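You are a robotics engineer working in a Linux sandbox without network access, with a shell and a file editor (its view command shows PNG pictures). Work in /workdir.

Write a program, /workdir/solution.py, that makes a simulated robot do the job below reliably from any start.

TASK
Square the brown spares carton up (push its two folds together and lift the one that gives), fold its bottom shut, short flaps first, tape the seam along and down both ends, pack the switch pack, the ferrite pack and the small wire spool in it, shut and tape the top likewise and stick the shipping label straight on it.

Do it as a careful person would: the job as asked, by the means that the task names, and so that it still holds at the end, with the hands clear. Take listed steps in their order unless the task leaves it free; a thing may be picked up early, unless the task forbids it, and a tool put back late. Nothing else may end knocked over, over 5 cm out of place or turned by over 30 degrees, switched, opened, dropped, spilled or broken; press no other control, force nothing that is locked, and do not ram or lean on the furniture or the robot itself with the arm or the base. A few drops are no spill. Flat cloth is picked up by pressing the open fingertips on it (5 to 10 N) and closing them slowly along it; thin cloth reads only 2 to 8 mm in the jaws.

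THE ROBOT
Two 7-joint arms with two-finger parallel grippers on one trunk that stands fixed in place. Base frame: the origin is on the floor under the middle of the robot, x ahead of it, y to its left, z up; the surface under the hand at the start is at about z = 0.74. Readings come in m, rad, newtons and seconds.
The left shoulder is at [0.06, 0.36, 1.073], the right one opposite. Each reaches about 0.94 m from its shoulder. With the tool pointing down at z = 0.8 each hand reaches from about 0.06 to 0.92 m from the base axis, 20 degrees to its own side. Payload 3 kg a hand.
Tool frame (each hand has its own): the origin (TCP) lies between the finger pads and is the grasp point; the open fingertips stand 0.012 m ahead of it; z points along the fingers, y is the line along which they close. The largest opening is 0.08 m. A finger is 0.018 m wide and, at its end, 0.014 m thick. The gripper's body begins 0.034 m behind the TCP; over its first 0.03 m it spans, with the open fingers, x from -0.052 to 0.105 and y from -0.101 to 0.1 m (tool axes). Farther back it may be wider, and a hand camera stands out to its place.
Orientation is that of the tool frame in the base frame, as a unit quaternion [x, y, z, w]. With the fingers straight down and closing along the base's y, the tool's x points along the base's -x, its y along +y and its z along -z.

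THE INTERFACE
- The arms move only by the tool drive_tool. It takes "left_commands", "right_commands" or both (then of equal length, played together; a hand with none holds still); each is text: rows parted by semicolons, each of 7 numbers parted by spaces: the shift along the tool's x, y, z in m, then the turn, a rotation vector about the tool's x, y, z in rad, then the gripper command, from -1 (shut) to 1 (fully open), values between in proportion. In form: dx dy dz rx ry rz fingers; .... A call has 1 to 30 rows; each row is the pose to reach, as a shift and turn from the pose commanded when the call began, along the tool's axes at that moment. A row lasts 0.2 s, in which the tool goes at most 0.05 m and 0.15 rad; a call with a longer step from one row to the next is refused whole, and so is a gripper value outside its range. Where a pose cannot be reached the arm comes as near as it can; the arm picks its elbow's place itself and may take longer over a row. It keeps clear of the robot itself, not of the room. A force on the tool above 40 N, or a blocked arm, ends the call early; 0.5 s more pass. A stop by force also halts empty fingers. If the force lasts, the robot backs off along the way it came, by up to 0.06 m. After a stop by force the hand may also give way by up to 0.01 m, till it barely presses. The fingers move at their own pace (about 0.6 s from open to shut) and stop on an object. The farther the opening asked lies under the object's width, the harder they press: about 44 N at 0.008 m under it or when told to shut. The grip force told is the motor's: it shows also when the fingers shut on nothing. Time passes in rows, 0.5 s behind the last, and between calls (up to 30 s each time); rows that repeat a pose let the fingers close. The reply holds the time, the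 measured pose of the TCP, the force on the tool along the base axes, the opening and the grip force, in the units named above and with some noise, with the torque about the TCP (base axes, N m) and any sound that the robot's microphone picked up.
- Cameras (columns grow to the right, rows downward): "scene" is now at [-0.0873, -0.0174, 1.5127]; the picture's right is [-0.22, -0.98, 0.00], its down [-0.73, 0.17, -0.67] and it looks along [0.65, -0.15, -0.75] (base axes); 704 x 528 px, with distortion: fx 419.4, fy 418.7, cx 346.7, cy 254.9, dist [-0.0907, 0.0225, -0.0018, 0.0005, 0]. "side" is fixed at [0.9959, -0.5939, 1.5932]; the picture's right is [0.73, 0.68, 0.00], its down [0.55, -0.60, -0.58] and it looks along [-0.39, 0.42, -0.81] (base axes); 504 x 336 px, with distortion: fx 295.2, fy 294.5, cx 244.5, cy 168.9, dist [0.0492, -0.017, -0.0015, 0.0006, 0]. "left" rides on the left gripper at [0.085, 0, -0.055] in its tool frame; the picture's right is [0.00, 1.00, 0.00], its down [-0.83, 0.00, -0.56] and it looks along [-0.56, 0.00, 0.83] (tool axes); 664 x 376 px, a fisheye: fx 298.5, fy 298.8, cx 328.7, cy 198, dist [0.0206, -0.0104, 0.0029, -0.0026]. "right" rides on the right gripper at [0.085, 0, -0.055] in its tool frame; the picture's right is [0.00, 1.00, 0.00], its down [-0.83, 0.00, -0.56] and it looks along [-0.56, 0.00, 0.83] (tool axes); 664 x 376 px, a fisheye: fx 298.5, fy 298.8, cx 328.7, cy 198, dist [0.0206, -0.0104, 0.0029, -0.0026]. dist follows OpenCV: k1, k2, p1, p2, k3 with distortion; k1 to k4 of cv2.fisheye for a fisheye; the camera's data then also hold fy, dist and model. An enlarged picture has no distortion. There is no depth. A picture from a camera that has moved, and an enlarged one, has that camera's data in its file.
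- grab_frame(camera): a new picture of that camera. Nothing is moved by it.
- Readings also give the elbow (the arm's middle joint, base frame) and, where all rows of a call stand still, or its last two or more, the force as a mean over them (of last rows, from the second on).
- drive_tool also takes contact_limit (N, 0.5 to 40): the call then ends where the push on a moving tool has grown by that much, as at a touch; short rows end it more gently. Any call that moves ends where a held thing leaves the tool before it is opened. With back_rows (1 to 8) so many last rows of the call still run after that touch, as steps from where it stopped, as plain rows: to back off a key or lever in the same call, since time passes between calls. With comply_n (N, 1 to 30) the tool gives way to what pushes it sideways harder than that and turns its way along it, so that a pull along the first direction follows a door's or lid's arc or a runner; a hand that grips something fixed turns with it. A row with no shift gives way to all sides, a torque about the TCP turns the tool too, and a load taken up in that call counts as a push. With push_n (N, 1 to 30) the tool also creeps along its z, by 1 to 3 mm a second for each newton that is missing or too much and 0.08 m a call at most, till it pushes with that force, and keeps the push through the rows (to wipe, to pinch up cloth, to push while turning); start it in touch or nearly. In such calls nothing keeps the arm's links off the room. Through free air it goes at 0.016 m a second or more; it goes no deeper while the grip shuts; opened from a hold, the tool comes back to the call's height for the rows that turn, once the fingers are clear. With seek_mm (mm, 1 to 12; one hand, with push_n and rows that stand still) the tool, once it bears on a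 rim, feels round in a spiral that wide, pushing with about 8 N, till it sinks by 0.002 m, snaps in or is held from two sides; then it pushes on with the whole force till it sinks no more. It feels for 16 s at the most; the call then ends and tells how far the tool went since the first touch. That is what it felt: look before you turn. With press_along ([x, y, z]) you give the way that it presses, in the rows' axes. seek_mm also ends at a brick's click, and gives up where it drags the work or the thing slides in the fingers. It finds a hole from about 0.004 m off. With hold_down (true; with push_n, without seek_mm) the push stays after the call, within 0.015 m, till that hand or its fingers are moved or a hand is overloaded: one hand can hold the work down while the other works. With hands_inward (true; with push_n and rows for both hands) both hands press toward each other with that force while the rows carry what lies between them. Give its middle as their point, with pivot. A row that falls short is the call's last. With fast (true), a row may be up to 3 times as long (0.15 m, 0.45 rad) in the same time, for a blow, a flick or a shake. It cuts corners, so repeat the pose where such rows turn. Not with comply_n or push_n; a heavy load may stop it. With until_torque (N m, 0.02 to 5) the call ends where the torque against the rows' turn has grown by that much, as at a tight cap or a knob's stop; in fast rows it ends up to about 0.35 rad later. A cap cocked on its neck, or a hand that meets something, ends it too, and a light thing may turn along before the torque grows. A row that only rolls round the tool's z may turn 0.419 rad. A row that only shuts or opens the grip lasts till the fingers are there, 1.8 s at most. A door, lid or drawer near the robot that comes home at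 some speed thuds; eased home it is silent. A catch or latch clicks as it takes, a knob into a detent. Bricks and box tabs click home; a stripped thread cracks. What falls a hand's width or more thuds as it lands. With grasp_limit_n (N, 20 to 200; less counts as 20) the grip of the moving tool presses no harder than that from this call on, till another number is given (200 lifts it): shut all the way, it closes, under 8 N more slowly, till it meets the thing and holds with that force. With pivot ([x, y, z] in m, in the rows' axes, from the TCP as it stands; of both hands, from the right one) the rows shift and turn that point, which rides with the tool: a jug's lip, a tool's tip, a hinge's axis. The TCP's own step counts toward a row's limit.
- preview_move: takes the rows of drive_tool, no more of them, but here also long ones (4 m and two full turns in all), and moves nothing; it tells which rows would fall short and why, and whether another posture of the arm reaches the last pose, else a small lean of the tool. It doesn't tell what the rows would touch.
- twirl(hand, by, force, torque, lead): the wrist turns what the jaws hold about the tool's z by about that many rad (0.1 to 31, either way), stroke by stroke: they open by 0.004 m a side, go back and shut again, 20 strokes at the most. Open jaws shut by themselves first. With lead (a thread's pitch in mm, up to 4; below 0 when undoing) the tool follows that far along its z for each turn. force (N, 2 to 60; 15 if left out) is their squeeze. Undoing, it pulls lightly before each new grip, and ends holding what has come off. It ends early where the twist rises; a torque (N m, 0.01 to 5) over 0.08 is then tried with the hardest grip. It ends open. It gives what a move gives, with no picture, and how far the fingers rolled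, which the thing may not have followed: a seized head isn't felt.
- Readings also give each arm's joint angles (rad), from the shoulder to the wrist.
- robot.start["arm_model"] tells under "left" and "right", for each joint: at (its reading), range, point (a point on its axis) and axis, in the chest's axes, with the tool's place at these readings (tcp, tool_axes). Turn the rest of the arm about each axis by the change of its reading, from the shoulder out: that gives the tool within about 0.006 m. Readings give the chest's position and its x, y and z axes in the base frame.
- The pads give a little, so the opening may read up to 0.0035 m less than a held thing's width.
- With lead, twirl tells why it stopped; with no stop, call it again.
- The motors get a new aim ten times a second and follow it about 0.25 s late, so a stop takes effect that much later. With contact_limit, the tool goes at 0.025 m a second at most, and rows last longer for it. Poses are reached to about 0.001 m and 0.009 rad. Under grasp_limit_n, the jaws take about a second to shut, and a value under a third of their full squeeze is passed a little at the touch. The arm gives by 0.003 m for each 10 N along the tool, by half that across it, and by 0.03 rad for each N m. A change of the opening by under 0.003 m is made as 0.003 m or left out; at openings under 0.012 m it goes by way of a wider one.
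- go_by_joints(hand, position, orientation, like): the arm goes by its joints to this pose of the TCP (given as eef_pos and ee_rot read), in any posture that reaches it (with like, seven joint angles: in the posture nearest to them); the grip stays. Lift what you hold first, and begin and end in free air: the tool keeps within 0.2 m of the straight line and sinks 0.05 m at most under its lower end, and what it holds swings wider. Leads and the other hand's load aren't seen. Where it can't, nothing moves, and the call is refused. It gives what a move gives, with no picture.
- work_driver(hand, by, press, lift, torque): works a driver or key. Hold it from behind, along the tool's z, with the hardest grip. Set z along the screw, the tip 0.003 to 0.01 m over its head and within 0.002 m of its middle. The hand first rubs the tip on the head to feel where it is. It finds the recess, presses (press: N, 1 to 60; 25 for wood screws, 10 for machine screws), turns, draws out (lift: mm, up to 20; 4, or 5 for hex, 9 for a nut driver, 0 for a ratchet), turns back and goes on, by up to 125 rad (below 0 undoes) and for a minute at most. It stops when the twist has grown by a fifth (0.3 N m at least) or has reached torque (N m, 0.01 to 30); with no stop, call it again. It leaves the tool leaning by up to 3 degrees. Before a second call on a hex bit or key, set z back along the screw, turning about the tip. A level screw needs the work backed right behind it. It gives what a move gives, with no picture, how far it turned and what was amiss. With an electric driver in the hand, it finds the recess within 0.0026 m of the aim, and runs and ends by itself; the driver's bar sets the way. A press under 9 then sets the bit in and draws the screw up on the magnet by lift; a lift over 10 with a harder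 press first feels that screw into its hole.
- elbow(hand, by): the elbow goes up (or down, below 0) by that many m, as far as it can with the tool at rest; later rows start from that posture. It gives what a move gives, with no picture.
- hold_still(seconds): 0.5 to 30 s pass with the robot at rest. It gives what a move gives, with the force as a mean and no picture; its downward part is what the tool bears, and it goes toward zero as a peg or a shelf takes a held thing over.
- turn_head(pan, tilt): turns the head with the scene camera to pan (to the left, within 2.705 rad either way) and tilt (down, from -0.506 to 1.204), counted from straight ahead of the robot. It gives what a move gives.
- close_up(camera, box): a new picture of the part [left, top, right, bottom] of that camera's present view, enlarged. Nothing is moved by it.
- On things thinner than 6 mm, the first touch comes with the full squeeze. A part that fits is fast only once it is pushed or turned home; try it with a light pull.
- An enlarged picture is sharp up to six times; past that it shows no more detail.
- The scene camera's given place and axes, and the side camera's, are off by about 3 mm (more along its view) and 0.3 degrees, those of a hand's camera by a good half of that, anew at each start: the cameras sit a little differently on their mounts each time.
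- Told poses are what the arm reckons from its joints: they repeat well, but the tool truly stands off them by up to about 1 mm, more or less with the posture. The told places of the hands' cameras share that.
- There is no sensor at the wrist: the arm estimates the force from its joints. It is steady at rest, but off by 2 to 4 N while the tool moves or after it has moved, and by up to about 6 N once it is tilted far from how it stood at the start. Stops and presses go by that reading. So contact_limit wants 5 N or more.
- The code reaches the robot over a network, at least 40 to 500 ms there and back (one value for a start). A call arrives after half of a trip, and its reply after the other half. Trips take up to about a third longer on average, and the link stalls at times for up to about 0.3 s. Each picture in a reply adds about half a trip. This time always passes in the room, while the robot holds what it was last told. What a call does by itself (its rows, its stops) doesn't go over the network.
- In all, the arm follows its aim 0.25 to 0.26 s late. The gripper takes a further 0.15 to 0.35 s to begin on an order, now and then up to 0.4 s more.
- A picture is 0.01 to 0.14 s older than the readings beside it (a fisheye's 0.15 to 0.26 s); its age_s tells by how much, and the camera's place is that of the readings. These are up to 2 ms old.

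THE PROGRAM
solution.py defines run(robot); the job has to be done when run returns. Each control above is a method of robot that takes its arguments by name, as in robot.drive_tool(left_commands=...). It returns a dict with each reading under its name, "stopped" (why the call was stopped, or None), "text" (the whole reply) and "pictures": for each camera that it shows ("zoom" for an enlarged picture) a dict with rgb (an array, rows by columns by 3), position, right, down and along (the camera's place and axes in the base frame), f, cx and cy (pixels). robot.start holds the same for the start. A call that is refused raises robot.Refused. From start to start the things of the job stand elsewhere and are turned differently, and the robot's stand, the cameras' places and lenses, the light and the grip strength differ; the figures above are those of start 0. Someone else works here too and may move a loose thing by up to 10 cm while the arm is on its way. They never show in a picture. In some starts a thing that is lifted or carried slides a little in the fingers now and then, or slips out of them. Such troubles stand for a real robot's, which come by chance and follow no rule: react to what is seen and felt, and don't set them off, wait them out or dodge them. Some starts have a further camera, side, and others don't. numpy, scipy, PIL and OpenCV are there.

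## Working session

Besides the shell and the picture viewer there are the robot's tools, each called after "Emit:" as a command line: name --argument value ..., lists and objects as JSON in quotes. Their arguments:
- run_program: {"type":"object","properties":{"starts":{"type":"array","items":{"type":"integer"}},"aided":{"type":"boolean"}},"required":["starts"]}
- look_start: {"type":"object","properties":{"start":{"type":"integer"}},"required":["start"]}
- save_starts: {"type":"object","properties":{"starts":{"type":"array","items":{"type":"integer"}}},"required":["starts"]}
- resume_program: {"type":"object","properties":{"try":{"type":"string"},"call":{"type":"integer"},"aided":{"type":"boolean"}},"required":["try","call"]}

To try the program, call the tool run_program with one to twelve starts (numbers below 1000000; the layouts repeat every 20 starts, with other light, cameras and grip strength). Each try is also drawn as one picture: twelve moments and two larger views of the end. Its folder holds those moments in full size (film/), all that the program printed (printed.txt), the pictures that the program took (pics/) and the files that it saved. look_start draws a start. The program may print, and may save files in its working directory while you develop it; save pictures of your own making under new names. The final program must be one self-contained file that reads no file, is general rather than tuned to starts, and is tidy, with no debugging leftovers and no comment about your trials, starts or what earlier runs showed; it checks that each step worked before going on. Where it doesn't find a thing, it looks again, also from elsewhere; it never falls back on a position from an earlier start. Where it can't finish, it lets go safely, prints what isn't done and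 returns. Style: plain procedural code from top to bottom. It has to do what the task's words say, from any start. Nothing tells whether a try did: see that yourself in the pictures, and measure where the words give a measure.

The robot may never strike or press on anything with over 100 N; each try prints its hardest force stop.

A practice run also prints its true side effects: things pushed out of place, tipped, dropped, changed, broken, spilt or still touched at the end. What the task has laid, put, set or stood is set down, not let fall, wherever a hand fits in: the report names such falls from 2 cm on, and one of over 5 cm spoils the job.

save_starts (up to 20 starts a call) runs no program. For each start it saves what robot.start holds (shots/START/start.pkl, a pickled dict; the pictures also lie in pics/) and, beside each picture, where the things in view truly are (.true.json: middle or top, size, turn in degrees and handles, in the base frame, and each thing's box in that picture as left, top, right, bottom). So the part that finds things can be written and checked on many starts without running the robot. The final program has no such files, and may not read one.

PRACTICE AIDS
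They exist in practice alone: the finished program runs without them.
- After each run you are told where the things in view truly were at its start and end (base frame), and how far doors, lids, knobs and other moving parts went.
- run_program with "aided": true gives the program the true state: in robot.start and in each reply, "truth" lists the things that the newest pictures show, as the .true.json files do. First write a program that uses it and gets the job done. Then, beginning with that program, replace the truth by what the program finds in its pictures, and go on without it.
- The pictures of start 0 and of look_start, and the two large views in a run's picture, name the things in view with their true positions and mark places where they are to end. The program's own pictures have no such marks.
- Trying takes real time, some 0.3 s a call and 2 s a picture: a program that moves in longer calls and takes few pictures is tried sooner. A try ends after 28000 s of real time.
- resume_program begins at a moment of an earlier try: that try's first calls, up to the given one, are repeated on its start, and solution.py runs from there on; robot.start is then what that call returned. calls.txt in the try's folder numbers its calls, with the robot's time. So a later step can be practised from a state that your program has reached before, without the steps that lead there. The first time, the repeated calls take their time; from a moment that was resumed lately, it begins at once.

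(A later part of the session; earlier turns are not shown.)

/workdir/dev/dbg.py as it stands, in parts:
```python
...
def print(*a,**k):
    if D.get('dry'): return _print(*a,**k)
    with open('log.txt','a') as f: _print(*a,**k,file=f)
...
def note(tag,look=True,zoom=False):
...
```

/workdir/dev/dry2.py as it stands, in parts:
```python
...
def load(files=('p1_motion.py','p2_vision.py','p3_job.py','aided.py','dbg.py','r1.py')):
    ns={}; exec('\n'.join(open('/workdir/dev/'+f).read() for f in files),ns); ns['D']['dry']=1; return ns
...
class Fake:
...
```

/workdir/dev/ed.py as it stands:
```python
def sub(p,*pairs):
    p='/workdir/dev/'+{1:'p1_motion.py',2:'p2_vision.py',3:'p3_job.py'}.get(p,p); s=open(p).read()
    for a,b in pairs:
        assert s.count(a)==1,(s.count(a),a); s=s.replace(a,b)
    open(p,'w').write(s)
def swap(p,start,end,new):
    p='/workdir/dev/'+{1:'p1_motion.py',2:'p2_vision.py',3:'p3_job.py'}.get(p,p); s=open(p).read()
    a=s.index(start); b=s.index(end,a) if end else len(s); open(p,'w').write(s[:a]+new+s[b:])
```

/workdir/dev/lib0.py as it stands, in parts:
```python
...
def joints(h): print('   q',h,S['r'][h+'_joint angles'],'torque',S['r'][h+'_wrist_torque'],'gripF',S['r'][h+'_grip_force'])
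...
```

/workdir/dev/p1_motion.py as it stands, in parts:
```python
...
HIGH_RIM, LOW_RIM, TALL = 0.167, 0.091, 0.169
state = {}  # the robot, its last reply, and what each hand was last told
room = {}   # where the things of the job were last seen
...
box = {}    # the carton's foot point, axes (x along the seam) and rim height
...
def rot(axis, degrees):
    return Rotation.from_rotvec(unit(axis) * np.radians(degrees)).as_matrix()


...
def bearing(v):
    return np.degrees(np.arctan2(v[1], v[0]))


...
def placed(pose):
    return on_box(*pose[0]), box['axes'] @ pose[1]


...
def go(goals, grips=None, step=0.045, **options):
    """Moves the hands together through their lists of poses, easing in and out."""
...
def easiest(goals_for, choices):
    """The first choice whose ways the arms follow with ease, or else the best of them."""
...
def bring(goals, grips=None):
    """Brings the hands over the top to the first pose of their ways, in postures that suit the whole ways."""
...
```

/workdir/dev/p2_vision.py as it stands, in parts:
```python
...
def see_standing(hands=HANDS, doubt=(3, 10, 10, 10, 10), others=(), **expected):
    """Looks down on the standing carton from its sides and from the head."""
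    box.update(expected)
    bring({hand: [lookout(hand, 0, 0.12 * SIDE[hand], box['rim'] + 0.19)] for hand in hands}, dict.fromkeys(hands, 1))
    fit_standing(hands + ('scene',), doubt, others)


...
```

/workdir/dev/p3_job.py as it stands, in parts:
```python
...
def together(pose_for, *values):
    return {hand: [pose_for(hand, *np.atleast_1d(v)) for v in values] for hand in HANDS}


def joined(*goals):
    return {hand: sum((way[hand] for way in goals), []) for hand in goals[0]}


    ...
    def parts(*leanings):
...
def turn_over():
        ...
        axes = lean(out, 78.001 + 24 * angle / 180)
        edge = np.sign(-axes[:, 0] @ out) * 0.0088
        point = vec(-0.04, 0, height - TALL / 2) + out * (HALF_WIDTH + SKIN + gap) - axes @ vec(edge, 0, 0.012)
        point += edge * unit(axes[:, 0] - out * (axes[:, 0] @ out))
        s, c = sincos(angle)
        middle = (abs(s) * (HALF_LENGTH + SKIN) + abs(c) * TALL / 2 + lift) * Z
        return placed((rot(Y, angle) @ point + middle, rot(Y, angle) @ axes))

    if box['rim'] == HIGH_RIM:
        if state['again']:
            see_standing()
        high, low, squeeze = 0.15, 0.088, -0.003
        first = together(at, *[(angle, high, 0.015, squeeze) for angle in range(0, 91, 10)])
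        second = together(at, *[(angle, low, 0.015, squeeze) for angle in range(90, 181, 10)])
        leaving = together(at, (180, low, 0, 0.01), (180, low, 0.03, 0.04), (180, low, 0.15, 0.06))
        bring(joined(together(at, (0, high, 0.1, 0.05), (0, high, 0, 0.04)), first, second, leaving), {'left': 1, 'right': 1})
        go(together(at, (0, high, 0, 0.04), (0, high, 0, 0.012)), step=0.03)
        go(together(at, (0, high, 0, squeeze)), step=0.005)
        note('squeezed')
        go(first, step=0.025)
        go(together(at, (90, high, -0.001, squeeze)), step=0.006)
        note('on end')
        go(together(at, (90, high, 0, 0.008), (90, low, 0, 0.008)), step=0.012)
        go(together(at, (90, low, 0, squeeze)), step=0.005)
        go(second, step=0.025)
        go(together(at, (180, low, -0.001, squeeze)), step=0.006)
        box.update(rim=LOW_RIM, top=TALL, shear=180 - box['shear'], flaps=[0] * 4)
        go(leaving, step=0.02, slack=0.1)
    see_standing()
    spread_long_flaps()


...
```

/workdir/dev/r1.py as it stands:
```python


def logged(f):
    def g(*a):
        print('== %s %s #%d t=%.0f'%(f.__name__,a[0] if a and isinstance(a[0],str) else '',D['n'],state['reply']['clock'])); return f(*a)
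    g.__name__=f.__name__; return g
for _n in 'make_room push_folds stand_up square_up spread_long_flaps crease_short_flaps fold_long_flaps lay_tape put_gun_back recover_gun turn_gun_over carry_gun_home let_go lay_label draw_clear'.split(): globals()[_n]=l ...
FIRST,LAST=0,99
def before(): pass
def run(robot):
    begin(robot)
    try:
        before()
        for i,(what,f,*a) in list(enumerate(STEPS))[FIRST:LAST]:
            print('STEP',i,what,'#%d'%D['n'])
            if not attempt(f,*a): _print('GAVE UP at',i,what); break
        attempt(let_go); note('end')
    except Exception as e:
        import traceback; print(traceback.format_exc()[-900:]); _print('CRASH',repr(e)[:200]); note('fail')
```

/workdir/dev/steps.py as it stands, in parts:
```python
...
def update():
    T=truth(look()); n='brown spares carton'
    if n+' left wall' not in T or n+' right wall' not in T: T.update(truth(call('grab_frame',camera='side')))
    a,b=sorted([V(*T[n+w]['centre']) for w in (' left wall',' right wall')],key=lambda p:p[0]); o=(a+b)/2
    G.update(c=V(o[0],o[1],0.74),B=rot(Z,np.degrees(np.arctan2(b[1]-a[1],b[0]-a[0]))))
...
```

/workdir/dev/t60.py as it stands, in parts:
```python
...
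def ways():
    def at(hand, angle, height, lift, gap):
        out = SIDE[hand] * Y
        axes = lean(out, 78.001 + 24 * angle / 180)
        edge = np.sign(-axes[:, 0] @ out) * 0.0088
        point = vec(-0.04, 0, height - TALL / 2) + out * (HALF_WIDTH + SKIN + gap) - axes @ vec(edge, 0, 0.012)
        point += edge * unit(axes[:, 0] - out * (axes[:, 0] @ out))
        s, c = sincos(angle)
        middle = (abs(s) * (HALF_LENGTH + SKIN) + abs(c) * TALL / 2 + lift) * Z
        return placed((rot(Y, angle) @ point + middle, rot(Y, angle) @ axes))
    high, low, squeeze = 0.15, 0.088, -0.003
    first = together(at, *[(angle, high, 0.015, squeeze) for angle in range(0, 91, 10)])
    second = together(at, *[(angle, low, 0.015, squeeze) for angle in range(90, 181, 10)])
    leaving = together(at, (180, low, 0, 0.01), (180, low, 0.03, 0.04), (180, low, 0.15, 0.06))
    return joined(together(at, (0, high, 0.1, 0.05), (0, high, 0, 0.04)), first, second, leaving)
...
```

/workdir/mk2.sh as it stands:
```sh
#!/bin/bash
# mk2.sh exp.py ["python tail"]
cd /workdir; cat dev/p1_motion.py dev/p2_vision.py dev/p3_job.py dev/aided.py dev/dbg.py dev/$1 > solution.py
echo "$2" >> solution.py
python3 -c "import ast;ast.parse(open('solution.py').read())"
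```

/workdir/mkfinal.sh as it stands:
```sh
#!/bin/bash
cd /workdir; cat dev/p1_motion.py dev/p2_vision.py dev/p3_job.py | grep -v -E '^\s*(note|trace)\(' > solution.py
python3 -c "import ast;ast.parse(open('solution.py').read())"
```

```bash
cd /workdir; python3 - <<'E'
import sys; sys.path.insert(0,'dev')
from ed import *
sub(3,("""    if box['rim'] == HIGH_RIM:
        if state['again']:
            see_standing()
        high, low, squeeze = 0.15, 0.088, -0.003
        first = together(at, *[(angle, high, 0.015, squeeze) for angle in range(0, 91, 10)])
        second = together(at, *[(angle, low, 0.015, squeeze) for angle in range(90, 181, 10)])
        leaving = together(at, (180, low, 0, 0.01), (180, low, 0.03, 0.04), (180, low, 0.15, 0.06))
        bring(joined(together(at, (0, high, 0.1, 0.05), (0, high, 0, 0.04)), first, second, leaving), {'left': 1, 'right': 1})
        go(together(at, (0, high, 0, 0.04), (0, high, 0, 0.012)), step=0.03)
""","""    def parts(swivel):
        box['axes'] = rot(Z, -swivel) @ found  # the closing hands turn the carton so far, where the left wrist needs it
        return (together(at, (0, high, 0.1, 0.05), (0, high, 0, 0.04)),
                together(at, *[(angle, high, 0.015, squeeze) for angle in range(0, 91, 10)]),
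                together(at, *[(angle, low, 0.015, squeeze) for angle in range(90, 181, 10)]),
                together(at, (180, low, 0, 0.01), (180, low, 0.03, 0.04), (180, low, 0.15, 0.06)))

    if box['rim'] == HIGH_RIM:
        if state['again']:
            see_standing()
        found, high, low, squeeze = box['axes'], 0.15, 0.088, -0.003
        swivel, = easiest(lambda swivel: joined(*parts(swivel)), [(0,), (3,), (6,), (9,), (12,)])
        note('swivel %d' % swivel)
        coming, first, second, leaving = parts(swivel)
        bring(joined(coming, first, second, leaving), {'left': 1, 'right': 1})
        go(together(at, (0, high, 0, 0.04), (0, high, 0, 0.012 + 0.0015 * swivel)), step=0.03)
"""))
E
sed -n 199,247p dev/p2_vision.py; sed -n 285,322p dev/p2_vision.py; cd dev; (for g in "3 8 1 7" "16 19 11 9"; do TILT=13.5 OMP_NUM_THREADS=1 timeout 560 python3 dry2.py $g > /tmp/dry_${g%% *}.txt 2>&1 & done; wait); cat /tmp/dry_3.txt /tmp/dry_16.txt | grep -v CHECK | cut -c1-200
```

```text
def fit(form, pictures, guess, spread):
    """Refines the values and the cameras' small offsets; also gives the share of the outline that is matched."""
    shape, marks, count = form['shape'], form['marks'], len(guess)
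    doubt = np.r_[spread, np.repeat([0.008 if p['name'] == 'scene' else 0.0018 for p in pictures], 3)]
    state_of_fit = np.zeros(len(doubt))
    for span in (0.02, 0.014, 0.009, 0.006, 0.004, 0.004):
        values, offsets = guess + (state_of_fit * doubt)[:count], (state_of_fit * doubt)[count:].reshape(-1, 3)
        slabs, rows, misses, shown = shape(values), [], [], 0
        slopes = np.stack([marked(shape(values + 0.01 * d) - slabs, marks) * 100 for d in np.diag(spread)], 1)
        for number, (picture, offset) in enumerate(zip(pictures, offsets)):
            chosen, points, normals = outline(form, slabs, picture['position'])
            if not len(chosen):
                continue
            steps, colour = np.linspace(-span, span, 41), form['colours'][chosen, None]
            across = (points + offset)[:, None] + steps[:, None] * normals[:, None]
            width = max(span / 6, 0.003 if picture['name'] == 'scene' else 0.001) * normals[:, None]
            drop = tint_at(picture, colour, across - width) - tint_at(picture, colour, across + width)
            shown += np.isfinite(drop[:, 20]).sum()
            drop = np.nan_to_num(drop)
            peak = (np.minimum(drop, 0.35) + 0.2 * drop - 0.1 * (steps / span) ** 2).argmax(1)
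            good = (drop[np.arange(len(peak)), peak] > 0.15) & (abs(peak - 20) < 20)
            row = np.zeros((len(peak), len(doubt)))
            row[:, :count] = np.einsum('ijk,ik->ij', slopes[chosen], normals)
            row[:, count + 3 * number:count + 3 * number + 3] = normals * doubt[count + 3 * number]
            rows.append(row[good])
            misses.append(steps[peak[good]])
        if not rows:
            return guess, 0.0
        rows, misses, change = np.vstack(rows), np.concatenate(misses), 0 * state_of_fit
        for tolerance in span * vec(1, 0.5, 0.3, 0.25, 0.25):
            weighted = rows.T / (1 + ((misses - rows @ change) / tolerance) ** 2) ** 2 / 0.003 ** 2
            change = np.linalg.solve(weighted @ rows + np.eye(len(doubt)), weighted @ misses - state_of_fit)
        state_of_fit = state_of_fit + change
    return guess + (state_of_fit * doubt)[:count], (abs(misses - rows @ change) < 0.002).sum() / max(shown, 20)


def look_for(choices, spread, cameras, span, turns, enough):
    """Fits each pair of a form and a guess, the likeliest first, and searches around them if none fits well enough."""
    state['pictures'] = pictures = pictures_of(*cameras)
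    fits = [(*fit(form, pictures, guess, spread[:len(guess)]), form) for form, guess in choices]
    for sought, around in choices:
        if max(match for _, match, _ in fits) < enough:
            place = search(sought, pictures, around, span, turns)[:3]
            fits += [(*fit(form, pictures, np.r_[place, guess[3:]], spread[:len(guess)]), form) for form, guess in choices]
    fits.sort(key=lambda result: result[1] + 0.1 * (result[2] is choices[0][0]))
    trace(pictures, fits)
    return fits[-1]




def box_values():
    return vec(*box['foot'][:2], bearing(box['axes'][:, 0]), box['shear'], *box['flaps'])


def put_box(values):
    box.update(foot=vec(*values[:2], TABLE), axes=rot(Z, values[2]), shear=values[3])


def see_lying(*shears, from_above=True):
    """Looks at the flat or opened carton; gives how far it lies from where it was thought to."""
    if from_above:
        bring({hand: [lookout(hand, 0, 0.17 * SIDE[hand] - 0.075, 0.26)] for hand in HANDS}, dict.fromkeys(HANDS, 1))
    before = box['foot']
    values, match, _ = look_for([(LYING, np.r_[box_values()[:3], shear]) for shear in shears],
                                vec(0.02, 0.02, 5, max(shears) / 4), HANDS + ('scene',), 0.14, range(-30, 31, 6), 0.75)
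    check(match > 0.5, 'the carton was not seen lying')
    put_box(values)
    return np.linalg.norm(box['foot'] - before)


def fit_standing(cameras, doubt, others=()):
    """Takes the standing carton's place, shear and flaps from new pictures; others are further ways its flaps may stand."""
    choices = [(STANDING, np.r_[box_values()[:4], flaps]) for flaps in (box['flaps'], *others)]
    values, match, _ = look_for(choices, vec(0.02, 0.02, 5, *doubt), cameras, 0.14, range(-30, 31, 10), 0.65)
    check(match > 0.5, 'the carton was not seen standing')
    put_box(values)
    box['flaps'] = values[4:]


def see_standing(hands=HANDS, doubt=(3, 10, 10, 10, 10), others=(), **expected):
    """Looks down on the standing carton from its sides and from the head."""
    box.update(expected)
    bring({hand: [lookout(hand, 0, 0.12 * SIDE[hand], box['rim'] + 0.19)] for hand in hands}, dict.fromkeys(hands, 1))
    fit_standing(hands + ('scene',), doubt, others)


3 [0.474, -0.203] t=894 tape_is_w=1.0* jumps 28 
     
8 [0.452, -0.062] t=880 take_gun=2.6* lay_label=0.8** jumps 29 
     lay_tape:r4=-0.044 roll:r4=-0.038 put_gun_b:r4=0.099
1 [0.511, -0.291] t=895  jumps 27 
     see_stand/b:l6=0.041
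7 [0.522, -0.044] t=893  jumps 28 
     
16 [0.479, -0.062] t=874 lay_label=0.8* jumps 29 
     lay_tape:r4=0.083 roll:r4=0.088
19 [0.476, -0.219] t=895 tape_is_w=0.8* jumps 28 
     stand_up:gap=0.017
11 [0.528, -0.166] t=854  jumps 26 
     
9 [0.581, -0.181] t=903  jumps 28 
     
```

```bash
cd /workdir; python3 - <<'E'
import sys; sys.path.insert(0,'dev')
from ed import *
sub(3,("""        return placed((rot(Y, angle) @ point + middle, rot(Y, angle) @ axes))

    def parts(swivel):
        box['axes'] = rot(Z, -swivel) @ found  # the closing hands turn the carton so far, where the left wrist needs it
        return (""","""        swung = rot(Z, min(state['swivel'], 6) * min(angle / 90, 1) - state['swivel'])
        return placed((swung @ (rot(Y, angle) @ point + middle), swung @ rot(Y, angle) @ axes))

    def parts(swivel):
        state['swivel'] = swivel  # to spare the left wrist, the closing hands turn the carton so far; the roll turns it back
        return ("""),
("found, high, low, squeeze = box['axes'], 0.15, 0.088, -0.003","high, low, squeeze = 0.15, 0.088, -0.003"),
("""        box.update(rim=LOW_RIM, top=TALL, shear=180 - box['shear'], flaps=[0] * 4)
""","""        box.update(axes=rot(Z, min(0, 6 - swivel)) @ box['axes'], shear=180 - box['shear'])
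        box.update(rim=LOW_RIM, top=TALL, flaps=[0] * 4)
"""))
E
cat > dev/t62.py <<'E'
import sys,numpy as np
from dry2 import load,Fake
def one(x,y,yaw):
    ns=load(); f=Fake(ns,19); ns['print']=lambda *a:0; ns['begin'](f); out=[]; ns['note']=lambda t,*a,**k:out.append(t) if 'swivel' in t else 0
    ns['box'].update(foot=ns['vec'](x,y,ns['TABLE']),axes=ns['rot'](ns['Z'],yaw),rim=ns['HIGH_RIM'],top=ns['HIGH_RIM']+ns['FLAP'],flaps=[90]*4,shear=88,goods={}); ns['room']['back']=x+0.24
    ns['see_standing']=ns['spread_long_flaps']=lambda *a,**k:0
    ns['turn_over'](); L=[l for l in f.log if l[1]=='left']; k=int(np.argmin([l[2] for l in L])); R=[l for l in f.log if l[1]=='right']
    return '%d:[sw%s c%.1f l%d=%.2f@%d%% r%.2f]'%(yaw,out[0][7:],ns['D']['costs'][-1][1],L[k][3],L[k][2],100*k/len(L),min(l[2] for l in R))
for x,y,yaws in eval(sys.argv[1]): print(x,y,*[one(x,y,w) for w in yaws],flush=True)
E
cd dev; (OMP_NUM_THREADS=1 python3 t62.py "[(0.5,-0.27,(19,22,25,28,31)),(0.535,-0.26,(18,21,24,27))]" > /tmp/a & OMP_NUM_THREADS=1 python3 t62.py "[(0.478,-0.13,(25,28,31,34,37)),(0.505,-0.13,(28,31,34)),(0.54,-0.11,(25,31))]" > /tmp/b; wait); cat /tmp/a /tmp/b
```

```text
0.5 -0.27 19:[sw0 c0.3 l5=0.17@40% r0.59] 22:[sw3 c0.4 l5=0.16@38% r0.58] 25:[sw9 c0.4 l5=0.16@76% r0.56] 28:[sw12 c0.4 l5=0.16@77% r0.56] 31:[sw12 c1.6 l5=0.08@77% r0.55]
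0.535 -0.26 18:[sw0 c0.1 l5=0.28@38% r0.59] 21:[sw0 c0.3 l5=0.19@40% r0.59] 24:[sw3 c0.3 l5=0.18@38% r0.57] 27:[sw9 c0.3 l5=0.17@99% r0.56]
0.478 -0.13 25:[sw3 c0.3 l4=0.17@14% r0.52] 28:[sw9 c0.3 l4=0.19@14% r0.50] 31:[sw12 c0.3 l4=0.19@14% r0.50] 34:[sw12 c0.6 l5=0.12@76% r0.52] 37:[sw12 c2.8 l5=0.08@76% r0.54]
0.505 -0.13 28:[sw3 c0.4 l5=0.15@75% r0.56] 31:[sw9 c0.3 l5=0.17@75% r0.54] 34:[sw12 c0.3 l5=0.17@76% r0.54]
0.54 -0.11 25:[sw0 c0.2 l4=0.23@11% r0.58] 31:[sw3 c0.3 l4=0.20@12% r0.59]
```

```bash
cd /workdir; python3 - <<'E'
import sys; sys.path.insert(0,'dev')
from ed import *
sub(3,("""        swung = rot(Z, min(state['swivel'], 6) * min(angle / 90, 1) - state['swivel'])
""","""        swung = rot(Z, np.interp(angle, [0, 90], [-state['swivel'], bearing(room['station']['axes'][:, 0] @ box['axes'])]))
"""),
("""        box.update(axes=rot(Z, min(0, 6 - swivel)) @ box['axes'], shear=180 - box['shear'])
        box.update(rim=LOW_RIM, top=TALL, flaps=[0] * 4)
""","""        box.update(axes=room['station']['axes'], rim=LOW_RIM, top=TALL, shear=180 - box['shear'], flaps=[0] * 4)
"""))
E
sed -n 586,630p dev/p3_job.py; sed -n 42,45p dev/p1_motion.py; sed -i "s/ns\['room'\]\['back'\]=x+0.24/ns['room']['back']=x+0.24; ns['room']['station']=dict(axes=ns['rot'](ns['Z'],st))/; s/def one(x,y,yaw)/def one(x,y,yaw,st)/; s/for x,y,yaws in/for x,y,st,yaws in/; s/one(x,y,w)/one(x,y,w,st)/" dev/t62.py
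cd dev; (OMP_NUM_THREADS=1 python3 t62.py "[(0.5,-0.27,22.4,(19,22,25,28,31)),(0.535,-0.26,18.7,(18,21,24,27)),(0.625,-0.22,4.3,(0,4,10))]" > /tmp/a & OMP_NUM_THREADS=1 python3 t62.py "[(0.478,-0.13,28,(25,28,31,34,37)),(0.505,-0.13,27.6,(28,31,34)),(0.54,-0.11,25,(25,31)),(0.59,-0.11,12.7,(12,18))]" > /tmp/b; wait); cat /tmp/a /tmp/b
```

```text
def turn_over():
    """Rolls the carton upright between the fingertips of both hands, with a new hold half way."""
    def at(hand, angle, height, lift, gap):
        out = SIDE[hand] * Y
        axes = lean(out, 78.001 + 24 * angle / 180)
        edge = np.sign(-axes[:, 0] @ out) * 0.0088
        point = vec(-0.04, 0, height - TALL / 2) + out * (HALF_WIDTH + SKIN + gap) - axes @ vec(edge, 0, 0.012)
        point += edge * unit(axes[:, 0] - out * (axes[:, 0] @ out))
        s, c = sincos(angle)
        middle = (abs(s) * (HALF_LENGTH + SKIN) + abs(c) * TALL / 2 + lift) * Z
        swung = rot(Z, np.interp(angle, [0, 90], [-state['swivel'], bearing(room['station']['axes'][:, 0] @ box['axes'])]))
        return placed((swung @ (rot(Y, angle) @ point + middle), swung @ rot(Y, angle) @ axes))

    def parts(swivel):
        state['swivel'] = swivel  # to spare the left wrist, the closing hands turn the carton so far; the roll turns it back
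        return (together(at, (0, high, 0.1, 0.05), (0, high, 0, 0.04)),
                together(at, *[(angle, high, 0.015, squeeze) for angle in range(0, 91, 10)]),
                together(at, *[(angle, low, 0.015, squeeze) for angle in range(90, 181, 10)]),
                together(at, (180, low, 0, 0.01), (180, low, 0.03, 0.04), (180, low, 0.15, 0.06)))

    if box['rim'] == HIGH_RIM:
        if state['again']:
            see_standing()
        high, low, squeeze = 0.15, 0.088, -0.003
        swivel, = easiest(lambda swivel: joined(*parts(swivel)), [(0,), (3,), (6,), (9,), (12,)])
        note('swivel %d' % swivel)
        coming, first, second, leaving = parts(swivel)
        bring(joined(coming, first, second, leaving), {'left': 1, 'right': 1})
        go(together(at, (0, high, 0, 0.04), (0, high, 0, 0.012 + 0.0015 * swivel)), step=0.03)
        go(together(at, (0, high, 0, squeeze)), step=0.005)
        note('squeezed')
        go(first, step=0.025)
        go(together(at, (90, high, -0.001, squeeze)), step=0.006)
        note('on end')
        go(together(at, (90, high, 0, 0.008), (90, low, 0, 0.008)), step=0.012)
        go(together(at, (90, low, 0, squeeze)), step=0.005)
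        go(second, step=0.025)
        go(together(at, (180, low, -0.001, squeeze)), step=0.006)
        box.update(axes=room['station']['axes'], rim=LOW_RIM, top=TALL, shear=180 - box['shear'], flaps=[0] * 4)
        go(leaving, step=0.02, slack=0.1)
    see_standing()
    spread_long_flaps()


def sincos(degrees):
    return np.sin(np.radians(degrees)), np.cos(np.radians(degrees))


0.5 -0.27 19:[sw0 c0.4 l5=0.16@76% r0.58] 22:[sw3 c0.4 l5=0.16@76% r0.58] 25:[sw6 c0.4 l5=0.16@76% r0.58] 28:[sw9 c0.4 l5=0.16@76% r0.58] 31:[sw12 c0.4 l5=0.16@77% r0.58]
0.535 -0.26 18:[sw0 c0.1 l5=0.28@38% r0.59] 21:[sw0 c0.3 l5=0.19@39% r0.59] 24:[sw3 c0.3 l5=0.19@40% r0.59] 27:[sw6 c0.3 l5=0.19@40% r0.59]
0.625 -0.22 0:[sw0 c0.1 l4=0.65@7% r0.53] 4:[sw0 c0.1 l4=0.63@7% r0.54] 10:[sw0 c0.1 l4=0.61@8% r0.55]
0.478 -0.13 25:[sw6 c0.5 l5=0.14@75% r0.50] 28:[sw9 c0.5 l5=0.14@75% r0.50] 31:[sw12 c0.5 l5=0.14@75% r0.50] 34:[sw12 c0.6 l5=0.12@75% r0.52] 37:[sw12 c1.0 l5=0.10@76% r0.54]
0.505 -0.13 28:[sw3 c0.3 l5=0.16@75% r0.56] 31:[sw6 c0.3 l5=0.16@75% r0.56] 34:[sw9 c0.3 l5=0.16@75% r0.56]
0.54 -0.11 25:[sw0 c0.2 l4=0.23@11% r0.58] 31:[sw3 c0.3 l5=0.20@40% r0.59]
0.59 -0.11 12:[sw0 c0.1 l4=0.50@6% r0.52] 18:[sw0 c0.1 l4=0.34@9% r0.58]
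```

```bash
cd /workdir; ./mk2.sh r1.py "LAST=4"
```

```text
(no output)
```

Emit:
run_program --starts '[199,188,196]' --aided true

```text
start 199: the program ran to its end; ended at 441 s after 217 calls; force stops 0; side effects: none; picture: runs/096_start199/film.png
truly, at the start (base frame, m): brown spares carton middle [0.477, -0.218, 0.742], turned -94.0 degrees; switch pack middle [0.37, 0.073, 0.757], turned 57.0 degrees; brown spares carton inside top [0.437, -0.216, 0.818], turned -94.0 degrees; ferrite pack middle [0.481, 0.042, 0.756], turned -93.0 degrees; small wire spool middle [0.435, 0.227, 0.756], turned 84.0 degrees; shipping label middle [0.571, 0.181, 0.815], turned -84.0 degrees; brown spares carton left top flap middle [0.559, -0.188, 0.748], turned to 0.0 degrees (shut 90.0, open 0.0); brown spares carton left wall middle [0.479, -0.183, 0.748], turned to 2.0 degrees (shut 90.0, open 0.0); brown spares carton front top flap middle [0.56, -0.224, 0.742], turned to 0.0 degrees (shut 90.0, open 0.0); label feeder middle [0.603, 0.184, 0.777], turned -84.0 degrees; brown spares carton left bottom flap middle [0.399, -0.178, 0.748], turned to 0.0 degrees (shut 90.0, open 0.0); brown spares carton front bottom flap middle [0.393, -0.213, 0.742], turned to 0.0 degrees (shut 90.0, open 0.0); brown spares carton back top flap middle [0.551, -0.373, 0.751], turned to 0.0 degrees (shut 90.0, open 0.0); brown spares carton back wall middle [0.467, -0.368, 0.751], turned to 178.0 degrees (shut 90.0, open 0.0); brown spares carton right top flap middle [0.545, -0.408, 0.744], turned to -0.0 degrees (shut 90.0, open 0.0); brown spares carton right wall middle [0.465, -0.403, 0.744], turned to 2.0 degrees (shut 90.0, open 0.0)
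truly, at the end (base frame, m): brown spares carton middle [0.532, -0.345, 0.787], turned -158.0 degrees; switch pack middle [0.37, 0.073, 0.757], turned 57.0 degrees; brown spares carton inside top [0.504, -0.274, 0.748], turned -158.0 degrees; ferrite pack middle [0.481, 0.042, 0.756], turned -93.0 degrees; small wire spool middle [0.435, 0.227, 0.756], turned 84.0 degrees; shipping label middle [0.571, 0.181, 0.815], turned -84.0 degrees; brown spares carton front top flap middle [0.544, -0.374, 0.856], turned to -53.8 degrees (shut 90.0, open 0.0); brown spares carton right top flap middle [0.398, -0.316, 0.867], turned to 1.2 degrees (shut 90.0, open 0.0); red tape gun middle [0.503, -0.566, 0.769], turned -3.0 degrees
truly, parts that move: brown spares carton left top flap turns from 90 (shut) to 0 (open) degrees: 0 at the start, -2.2 to 0 on the way, -1.3 at the end; brown spares carton left wall turns from 90 (shut) to 0 (open) degrees: 2 at the start, 2 to 135 on the way, 87.6 at the end; brown spares carton front top flap turns from 90 (shut) to 0 (open) degrees: 0 at the start, -106 to 2.8 on the way, -53.8 at the end; brown spares carton left bottom flap turns from 90 (shut) to 0 (open) degrees: 0 at the start, 0 to 90 on the way, 89.9 at the end; brown spares carton front bottom flap turns from 90 (shut) to 0 (open) degrees: 0 at the start, -103.9 to 90.3 on the way, 90.2 at the end; brown spares carton back top flap turns from 90 (shut) to 0 (open) degrees: 0 at the start, -104.9 to 4.2 on the way, -52.7 at the end; brown spares carton back wall turns from 90 (shut) to 0 (open) degrees: 178 at the start, 45 to 178 on the way, 92.4 at the end; brown spares carton right top flap turns from 90 (shut) to 0 (open) degrees: -0 at the start, -0 to 1.2 on the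 way, 1.2 at the end

start 188: the program ran to its end; ended at 445 s after 224 calls; force stops 0; side effects: none; picture: runs/096_start188/film.png
truly, at the start (base frame, m): brown spares carton middle [0.452, -0.062, 0.742], turned -71.0 degrees; switch pack middle [0.337, 0.142, 0.757], turned -177.0 degrees; brown spares carton inside top [0.415, -0.075, 0.818], turned -71.0 degrees; ferrite pack middle [0.47, 0.241, 0.756], turned -9.0 degrees; small wire spool middle [0.416, 0.338, 0.756], turned 71.0 degrees; shipping label middle [0.593, 0.262, 0.815], turned -102.0 degrees; brown spares carton back top flap middle [0.58, -0.176, 0.751], turned to 0.0 degrees (shut 90.0, open 0.0); label feeder middle [0.625, 0.255, 0.777], turned -102.0 degrees; carton leaflet middle [0.838, -0.016, 0.873], turned -89.0 degrees; brown spares carton front top flap middle [0.531, -0.035, 0.742], turned to 0.0 degrees (shut 90.0, open 0.0); brown spares carton left top flap middle [0.516, -0.003, 0.748], turned to 0.0 degrees (shut 90.0, open 0.0); brown spares carton back wall middle [0.501, -0.204, 0.751], turned to 178.0 degrees (shut 90.0, open 0.0); brown spares carton left wall middle [0.441, -0.029, 0.748], turned to 2.0 degrees (shut 90.0, open 0.0); brown spares carton back bottom flap middle [0.422, -0.231, 0.751], turned to 0.0 degrees (shut 90.0, open 0.0); brown spares carton right bottom flap middle [0.437, -0.263, 0.744], turned to -0.0 degrees (shut 90.0, open 0.0); brown spares carton front bottom flap middle [0.373, -0.09, 0.742], turned to 0.0 degrees (shut 90.0, open 0.0)
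truly, at the end (base frame, m): brown spares carton middle [0.515, -0.189, 0.787], turned -154.0 degrees; switch pack middle [0.337, 0.142, 0.757], turned -177.0 degrees; brown spares carton inside top [0.48, -0.12, 0.748], turned -154.0 degrees; ferrite pack middle [0.47, 0.241, 0.756], turned -9.0 degrees; small wire spool middle [0.416, 0.338, 0.756], turned 71.0 degrees; shipping label middle [0.593, 0.262, 0.815], turned -102.0 degrees; red tape gun middle [0.481, -0.425, 0.769], turned 18.0 degrees
truly, parts that move: brown spares carton back top flap turns from 90 (shut) to 0 (open) degrees: 0 at the start, -104.2 to 4.5 on the way, -53 at the end; brown spares carton front top flap turns from 90 (shut) to 0 (open) degrees: 0 at the start, -106 to 2.4 on the way, -53.9 at the end; brown spares carton left top flap turns from 90 (shut) to 0 (open) degrees: 0 at the start, -1.9 to 0 on the way, -1.2 at the end; brown spares carton back wall turns from 90 (shut) to 0 (open) degrees: 178 at the start, 45 to 178 on the way, 91.6 at the end; brown spares carton left wall turns from 90 (shut) to 0 (open) degrees: 2 at the start, 2 to 135 on the way, 88.4 at the end; brown spares carton back bottom flap turns from 90 (shut) to 0 (open) degrees: 0 at the start, -102.9 to 90.3 on the way, 90.1 at the end; brown spares carton right bottom flap turns from 90 (shut) to 0 (open) degrees: -0 at the start, -0 to 90 on the way, 89.8 at the end; brown spares carton front bottom flap turns from 90 (shut) to 0 (open) degrees: 0 at the start, -103.3 to 90.3 on the way, 90.1 at the end

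start 196: the program ran to its end; ended at 436 s after 206 calls; force stops 0; side effects: none; picture: runs/096_start196/film.png
truly, at the start (base frame, m): brown spares carton middle [0.479, -0.062, 0.742], turned -93.0 degrees; switch pack middle [0.417, 0.214, 0.757], turned -89.0 degrees; brown spares carton inside top [0.44, -0.06, 0.818], turned -93.0 degrees; ferrite pack middle [0.513, 0.177, 0.756], turned -108.0 degrees; small wire spool middle [0.454, 0.323, 0.756], turned 88.0 degrees; shipping label middle [0.605, 0.289, 0.815], turned -95.0 degrees; label feeder middle [0.638, 0.286, 0.777], turned -95.0 degrees; brown spares carton left bottom flap middle [0.401, -0.022, 0.748], turned to 0.0 degrees (shut 90.0, open 0.0); brown spares carton front bottom flap middle [0.396, -0.057, 0.742], turned to 0.0 degrees (shut 90.0, open 0.0); brown spares carton left wall middle [0.481, -0.027, 0.748], turned to 2.0 degrees (shut 90.0, open 0.0); brown spares carton back bottom flap middle [0.388, -0.207, 0.751], turned to 0.0 degrees (shut 90.0, open 0.0); brown spares carton left top flap middle [0.561, -0.031, 0.748], turned to 0.0 degrees (shut 90.0, open 0.0); brown spares carton back wall middle [0.472, -0.211, 0.751], turned to 178.0 degrees (shut 90.0, open 0.0); brown spares carton front top flap middle [0.563, -0.066, 0.742], turned to 0.0 degrees (shut 90.0, open 0.0); brown spares carton right bottom flap middle [0.39, -0.242, 0.744], turned to -0.0 degrees (shut 90.0, open 0.0); brown spares carton right wall middle [0.47, -0.247, 0.744], turned to 2.0 degrees (shut 90.0, open 0.0)
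truly, at the end (base frame, m): brown spares carton middle [0.548, -0.194, 0.787], turned -153.0 degrees; switch pack middle [0.417, 0.214, 0.757], turned -89.0 degrees; brown spares carton inside top [0.513, -0.125, 0.748], turned -153.0 degrees; ferrite pack middle [0.513, 0.177, 0.756], turned -108.0 degrees; small wire spool middle [0.454, 0.323, 0.756], turned 88.0 degrees; shipping label middle [0.605, 0.289, 0.815], turned -95.0 degrees; red tape gun middle [0.55, -0.449, 0.769], turned 14.0 degrees
truly, parts that move: brown spares carton left bottom flap turns from 90 (shut) to 0 (open) degrees: 0 at the start, 0 to 91.1 on the way, 89.8 at the end; brown spares carton front bottom flap turns from 90 (shut) to 0 (open) degrees: 0 at the start, -104.8 to 90.3 on the way, 90.2 at the end; brown spares carton left wall turns from 90 (shut) to 0 (open) degrees: 2 at the start, 2 to 135 on the way, 87.6 at the end; brown spares carton back bottom flap turns from 90 (shut) to 0 (open) degrees: 0 at the start, -103.2 to 90.3 on the way, 90.2 at the end; brown spares carton left top flap turns from 90 (shut) to 0 (open) degrees: 0 at the start, -1.9 to 0 on the way, -1.3 at the end; brown spares carton back wall turns from 90 (shut) to 0 (open) degrees: 178 at the start, 45 to 178 on the way, 92.4 at the end; brown spares carton front top flap turns from 90 (shut) to 0 (open) degrees: 0 at the start, -106.3 to 2.4 on the way, -54.5 at the end; brown spares carton right bottom flap turns from 90 (shut) to 0 (open) degrees: -0 at the start, -0 to 91.2 on the way, 89.8 at the end
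```

```bash
cd /workdir; ./mkfinal.sh; for s in 199 188 196; do echo == $s; sed -n '/STEP 3/,$p' runs/096_start$s/log.txt | cut -c1-250 | head -16; grep TROUBLE runs/096_start$s/log.txt | cut -c1-260; done; python3 - <<'E'
import numpy as np
L=np.array([[-2.86234, 2.86234], [-1.72788, 1.72788], [-2.86234, 2.86234], [0.10472, 3.03687], [-2.86234, 2.86234], [-0.57596, 3.12414], [-3.64774, 2.07694]])
for s in (199,188,196):
    R=[eval(l) for l in open('runs/096_start%d/joints.txt'%s)]
    out=[]
    for n,name,t,a,b in R:
        for h,q in (('l',a),('r',b)):
            m=np.minimum(np.array(q)-L[:,0],L[:,1]-np.array(q))
            if m.min()<0.16 and name!='grab_frame': out.append('#%d:%s%d=%.2f'%(n,h,m.argmin()+1,m.min()))
    print(s,*out)
E
```

```text
== 199
STEP 3 turning the carton over #178
  plan? turn_over 4.71 
  plan? turn_over 0.93 
  plan? turn_over 0.39 
#179 swivel 6 t=360 L [0.4465 0.1411 1.1121] [ 1.   1.9 -0.4] w0.0796 R [ 0.6339 -0.2466  0.9773] [-1.8 -0.7  0.3] w0.0800 ([0.53, -0.343, 0.861], 23.0, 90) bb=90 bt=2 bw=92 fb=90 ft=1 lb=90 lw=88 rb=90 rt=1 rw=88
  plan turn_over 0.39 {'l': array([ 0.05, -0.59, -0.36,  2.67,  1.25,  1.31, -2.07]), 'r': None}
#185 squeezed t=374 L [ 0.44   -0.1947  0.8925] [ 3.3 11.4  0.8] w0.0800 R [ 0.4909 -0.3754  0.8925] [-5.6 -9.8 -0.1] w0.0800 ([0.529, -0.343, 0.861], 20.0, 90) bb=90 bt=1 bw=92 fb=90 ft=1 lb=90 lt=-1 lw=88 rb=90 rw=88
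#188 on end t=379 L [ 0.529  -0.164   0.8946] [-1.7  9.4  7.2] w0.0788 R [ 0.5979 -0.3347  0.8961] [  1.3 -10.7   8.9] w0.0800 ([0.565, -0.33, 0.853], 112.0, 88) bb=90 bt=1 bw=92 fb=90 ft=1 lb=90 lt=-1 lw=88 rb=90 rw=88
  see#199 standing/0 lrs q0.96 (0.501 -0.275) 22 93 2 -0 1 2 ERR 1.0 -0.5 -0.2 0.5 1.2 1.2 -0.1 1.3 
== spread_long_flaps  #199 t=405
  see#207 standing/0 lrs q0.80 (0.501 -0.276) 22 93 2 -0 -53 -54 ERR 1.0 -1.1 -0.3 1.1 1.0 0.9 -0.4 0.3 
== let_go  #207 t=420
#217 end t=440 L [0.4003 0.5998 1.1502] [ 0.8  0.4 -0.2] w0.0796 R [ 0.3997 -0.6001  1.1494] [-1.3 -0.2 -0.8] w0.0800 ([0.532, -0.345, 0.787], -158.0, 90) ft=-54 rt=1
== 188
STEP 3 turning the carton over #185
  plan? turn_over 5.00 
  plan? turn_over 1.07 
  plan? turn_over 0.59 
  plan? turn_over 0.42 
#186 swivel 9 t=367 L [0.4409 0.1839 1.1148] [ 0.9 -1.4  2. ] w0.0800 R [ 0.609  -0.0836  0.9771] [ 0.9 -1.4  0.2] w0.0800 ([0.515, -0.191, 0.861], 29.0, 90) bb=90 bt=2 bw=92 fb=90 ft=1 lb=90 lw=88 rb=90 rt=1 rw=88
  plan turn_over 0.42 {'l': array([-0.1 , -0.59, -0.21,  2.69,  1.32,  1.35, -2.08]), 'r': None}
#192 squeezed t=382 L [ 0.4119 -0.0447  0.8926] [ 2.9 12.7  5.2] w0.0800 R [ 0.4707 -0.2246  0.8928] [ -0.3 -14.7   1.9] w0.0800 ([0.511, -0.187, 0.861], 24.0, 90) bb=90 bt=1 bw=92 fb=90 ft=1 lb=90 lt=-1 lw=88 rb=90 rw=88
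#195 on end t=387 L [ 0.4926 -0.0105  0.8917] [-4.8  6.4  5. ] w0.0798 R [ 0.5783 -0.1713  0.8945] [ 6.2 -5.   6.6] w0.0800 ([0.545, -0.171, 0.853], 118.0, 88) bb=90 bt=1 bw=92 fb=90 ft=1 lb=90 lt=-1 lw=88 rb=90 rw=88
  see#206 standing/0 lrs q0.90 (0.479 -0.120) 27 92 2 0 -1 1 ERR 0.0 1.9 0.6 0.7 0.7 1.3 -2.3 0.5 
== spread_long_flaps  #206 t=411
  see#214 standing/0 lrs q0.80 (0.479 -0.119) 26 92 3 -1 -54 -54 ERR -0.4 1.5 0.4 0.3 1.8 -0.0 -0.6 -0.1 
== let_go  #214 t=426
#224 end t=445 L [0.4    0.6    1.1502] [ 0.9 -0.4  0.1] w0.0795 R [ 0.3999 -0.6003  1.1499] [0.3 0.2 0.5] w0.0795 ([0.515, -0.189, 0.787], -154.0, 90) 
== 196
STEP 3 turning the carton over #165
  plan? turn_over 1.67 
  plan? turn_over 0.35 
#166 swivel 3 t=348 L [0.45   0.1832 1.1137] [-0.5 -0.5  3.9] w0.0794 R [ 0.6433 -0.0896  0.9771] [-0.8  0.   0. ] w0.0800 ([0.548, -0.196, 0.861], 29.0, 90) bb=90 bt=2 bw=92 fb=90 ft=0 lb=90 lw=88 rb=90 rt=1 rw=88
  plan turn_over 0.35 {'l': array([-0.07, -0.67, -0.21,  2.75,  1.38,  1.22, -2.05]), 'r': None}
#172 squeezed t=362 L [ 0.4382 -0.0613  0.8928] [1.2 6.1 4.3] w0.0800 R [ 0.5161 -0.2282  0.8932] [ -2.3 -10.4  -0.2] w0.0800 ([0.546, -0.196, 0.861], 27.0, 90) bb=90 bt=1 bw=92 fb=90 ft=0 lb=90 lt=-1 lw=88 rb=90 rw=88
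#175 on end t=367 L [ 0.5297 -0.0192  0.8959] [-4.8  4.9 10.5] w0.0784 R [ 0.6145 -0.1804  0.8961] [  4.7 -14.6  10.8] w0.0800 ([0.582, -0.18, 0.856], 119.0, 88) bb=90 bt=1 bw=92 fb=90 ft=0 lb=90 lt=-1 lw=88 rb=90 rw=88
  see#186 standing/0 lrs q0.95 (0.511 -0.127) 27 93 0 -2 0 -1 ERR -0.8 1.5 -0.1 0.7 -1.1 -0.4 -0.9 -1.3 
== spread_long_flaps  #186 t=392
  see#196 standing/0 lrs q0.79 (0.511 -0.128) 27 93 -1 -2 -57 -52 ERR 0.2 -0.5 -0.1 0.8 -1.8 -0.5 -2.6 2.2 
== let_go  #196 t=415
#206 end t=436 L [0.4003 0.5998 1.1502] [ 0.4 -0.1  1.8] w0.0800 R [ 0.3998 -0.5999  1.15  ] [-2.7 -0.3 -0.4] w0.0798 ([0.548, -0.194, 0.787], -153.0, 90) 
199 #194:l6=0.14
188 #151:r4=0.11 #152:r4=0.11 #153:r4=0.13 #154:r4=0.13 #155:r4=0.14 #156:r4=0.13 #157:r4=0.14 #158:r4=0.13 #159:r4=0.14 #160:r4=0.14 #161:r4=0.15 #162:r4=0.15
196 #171:l5=0.16
```

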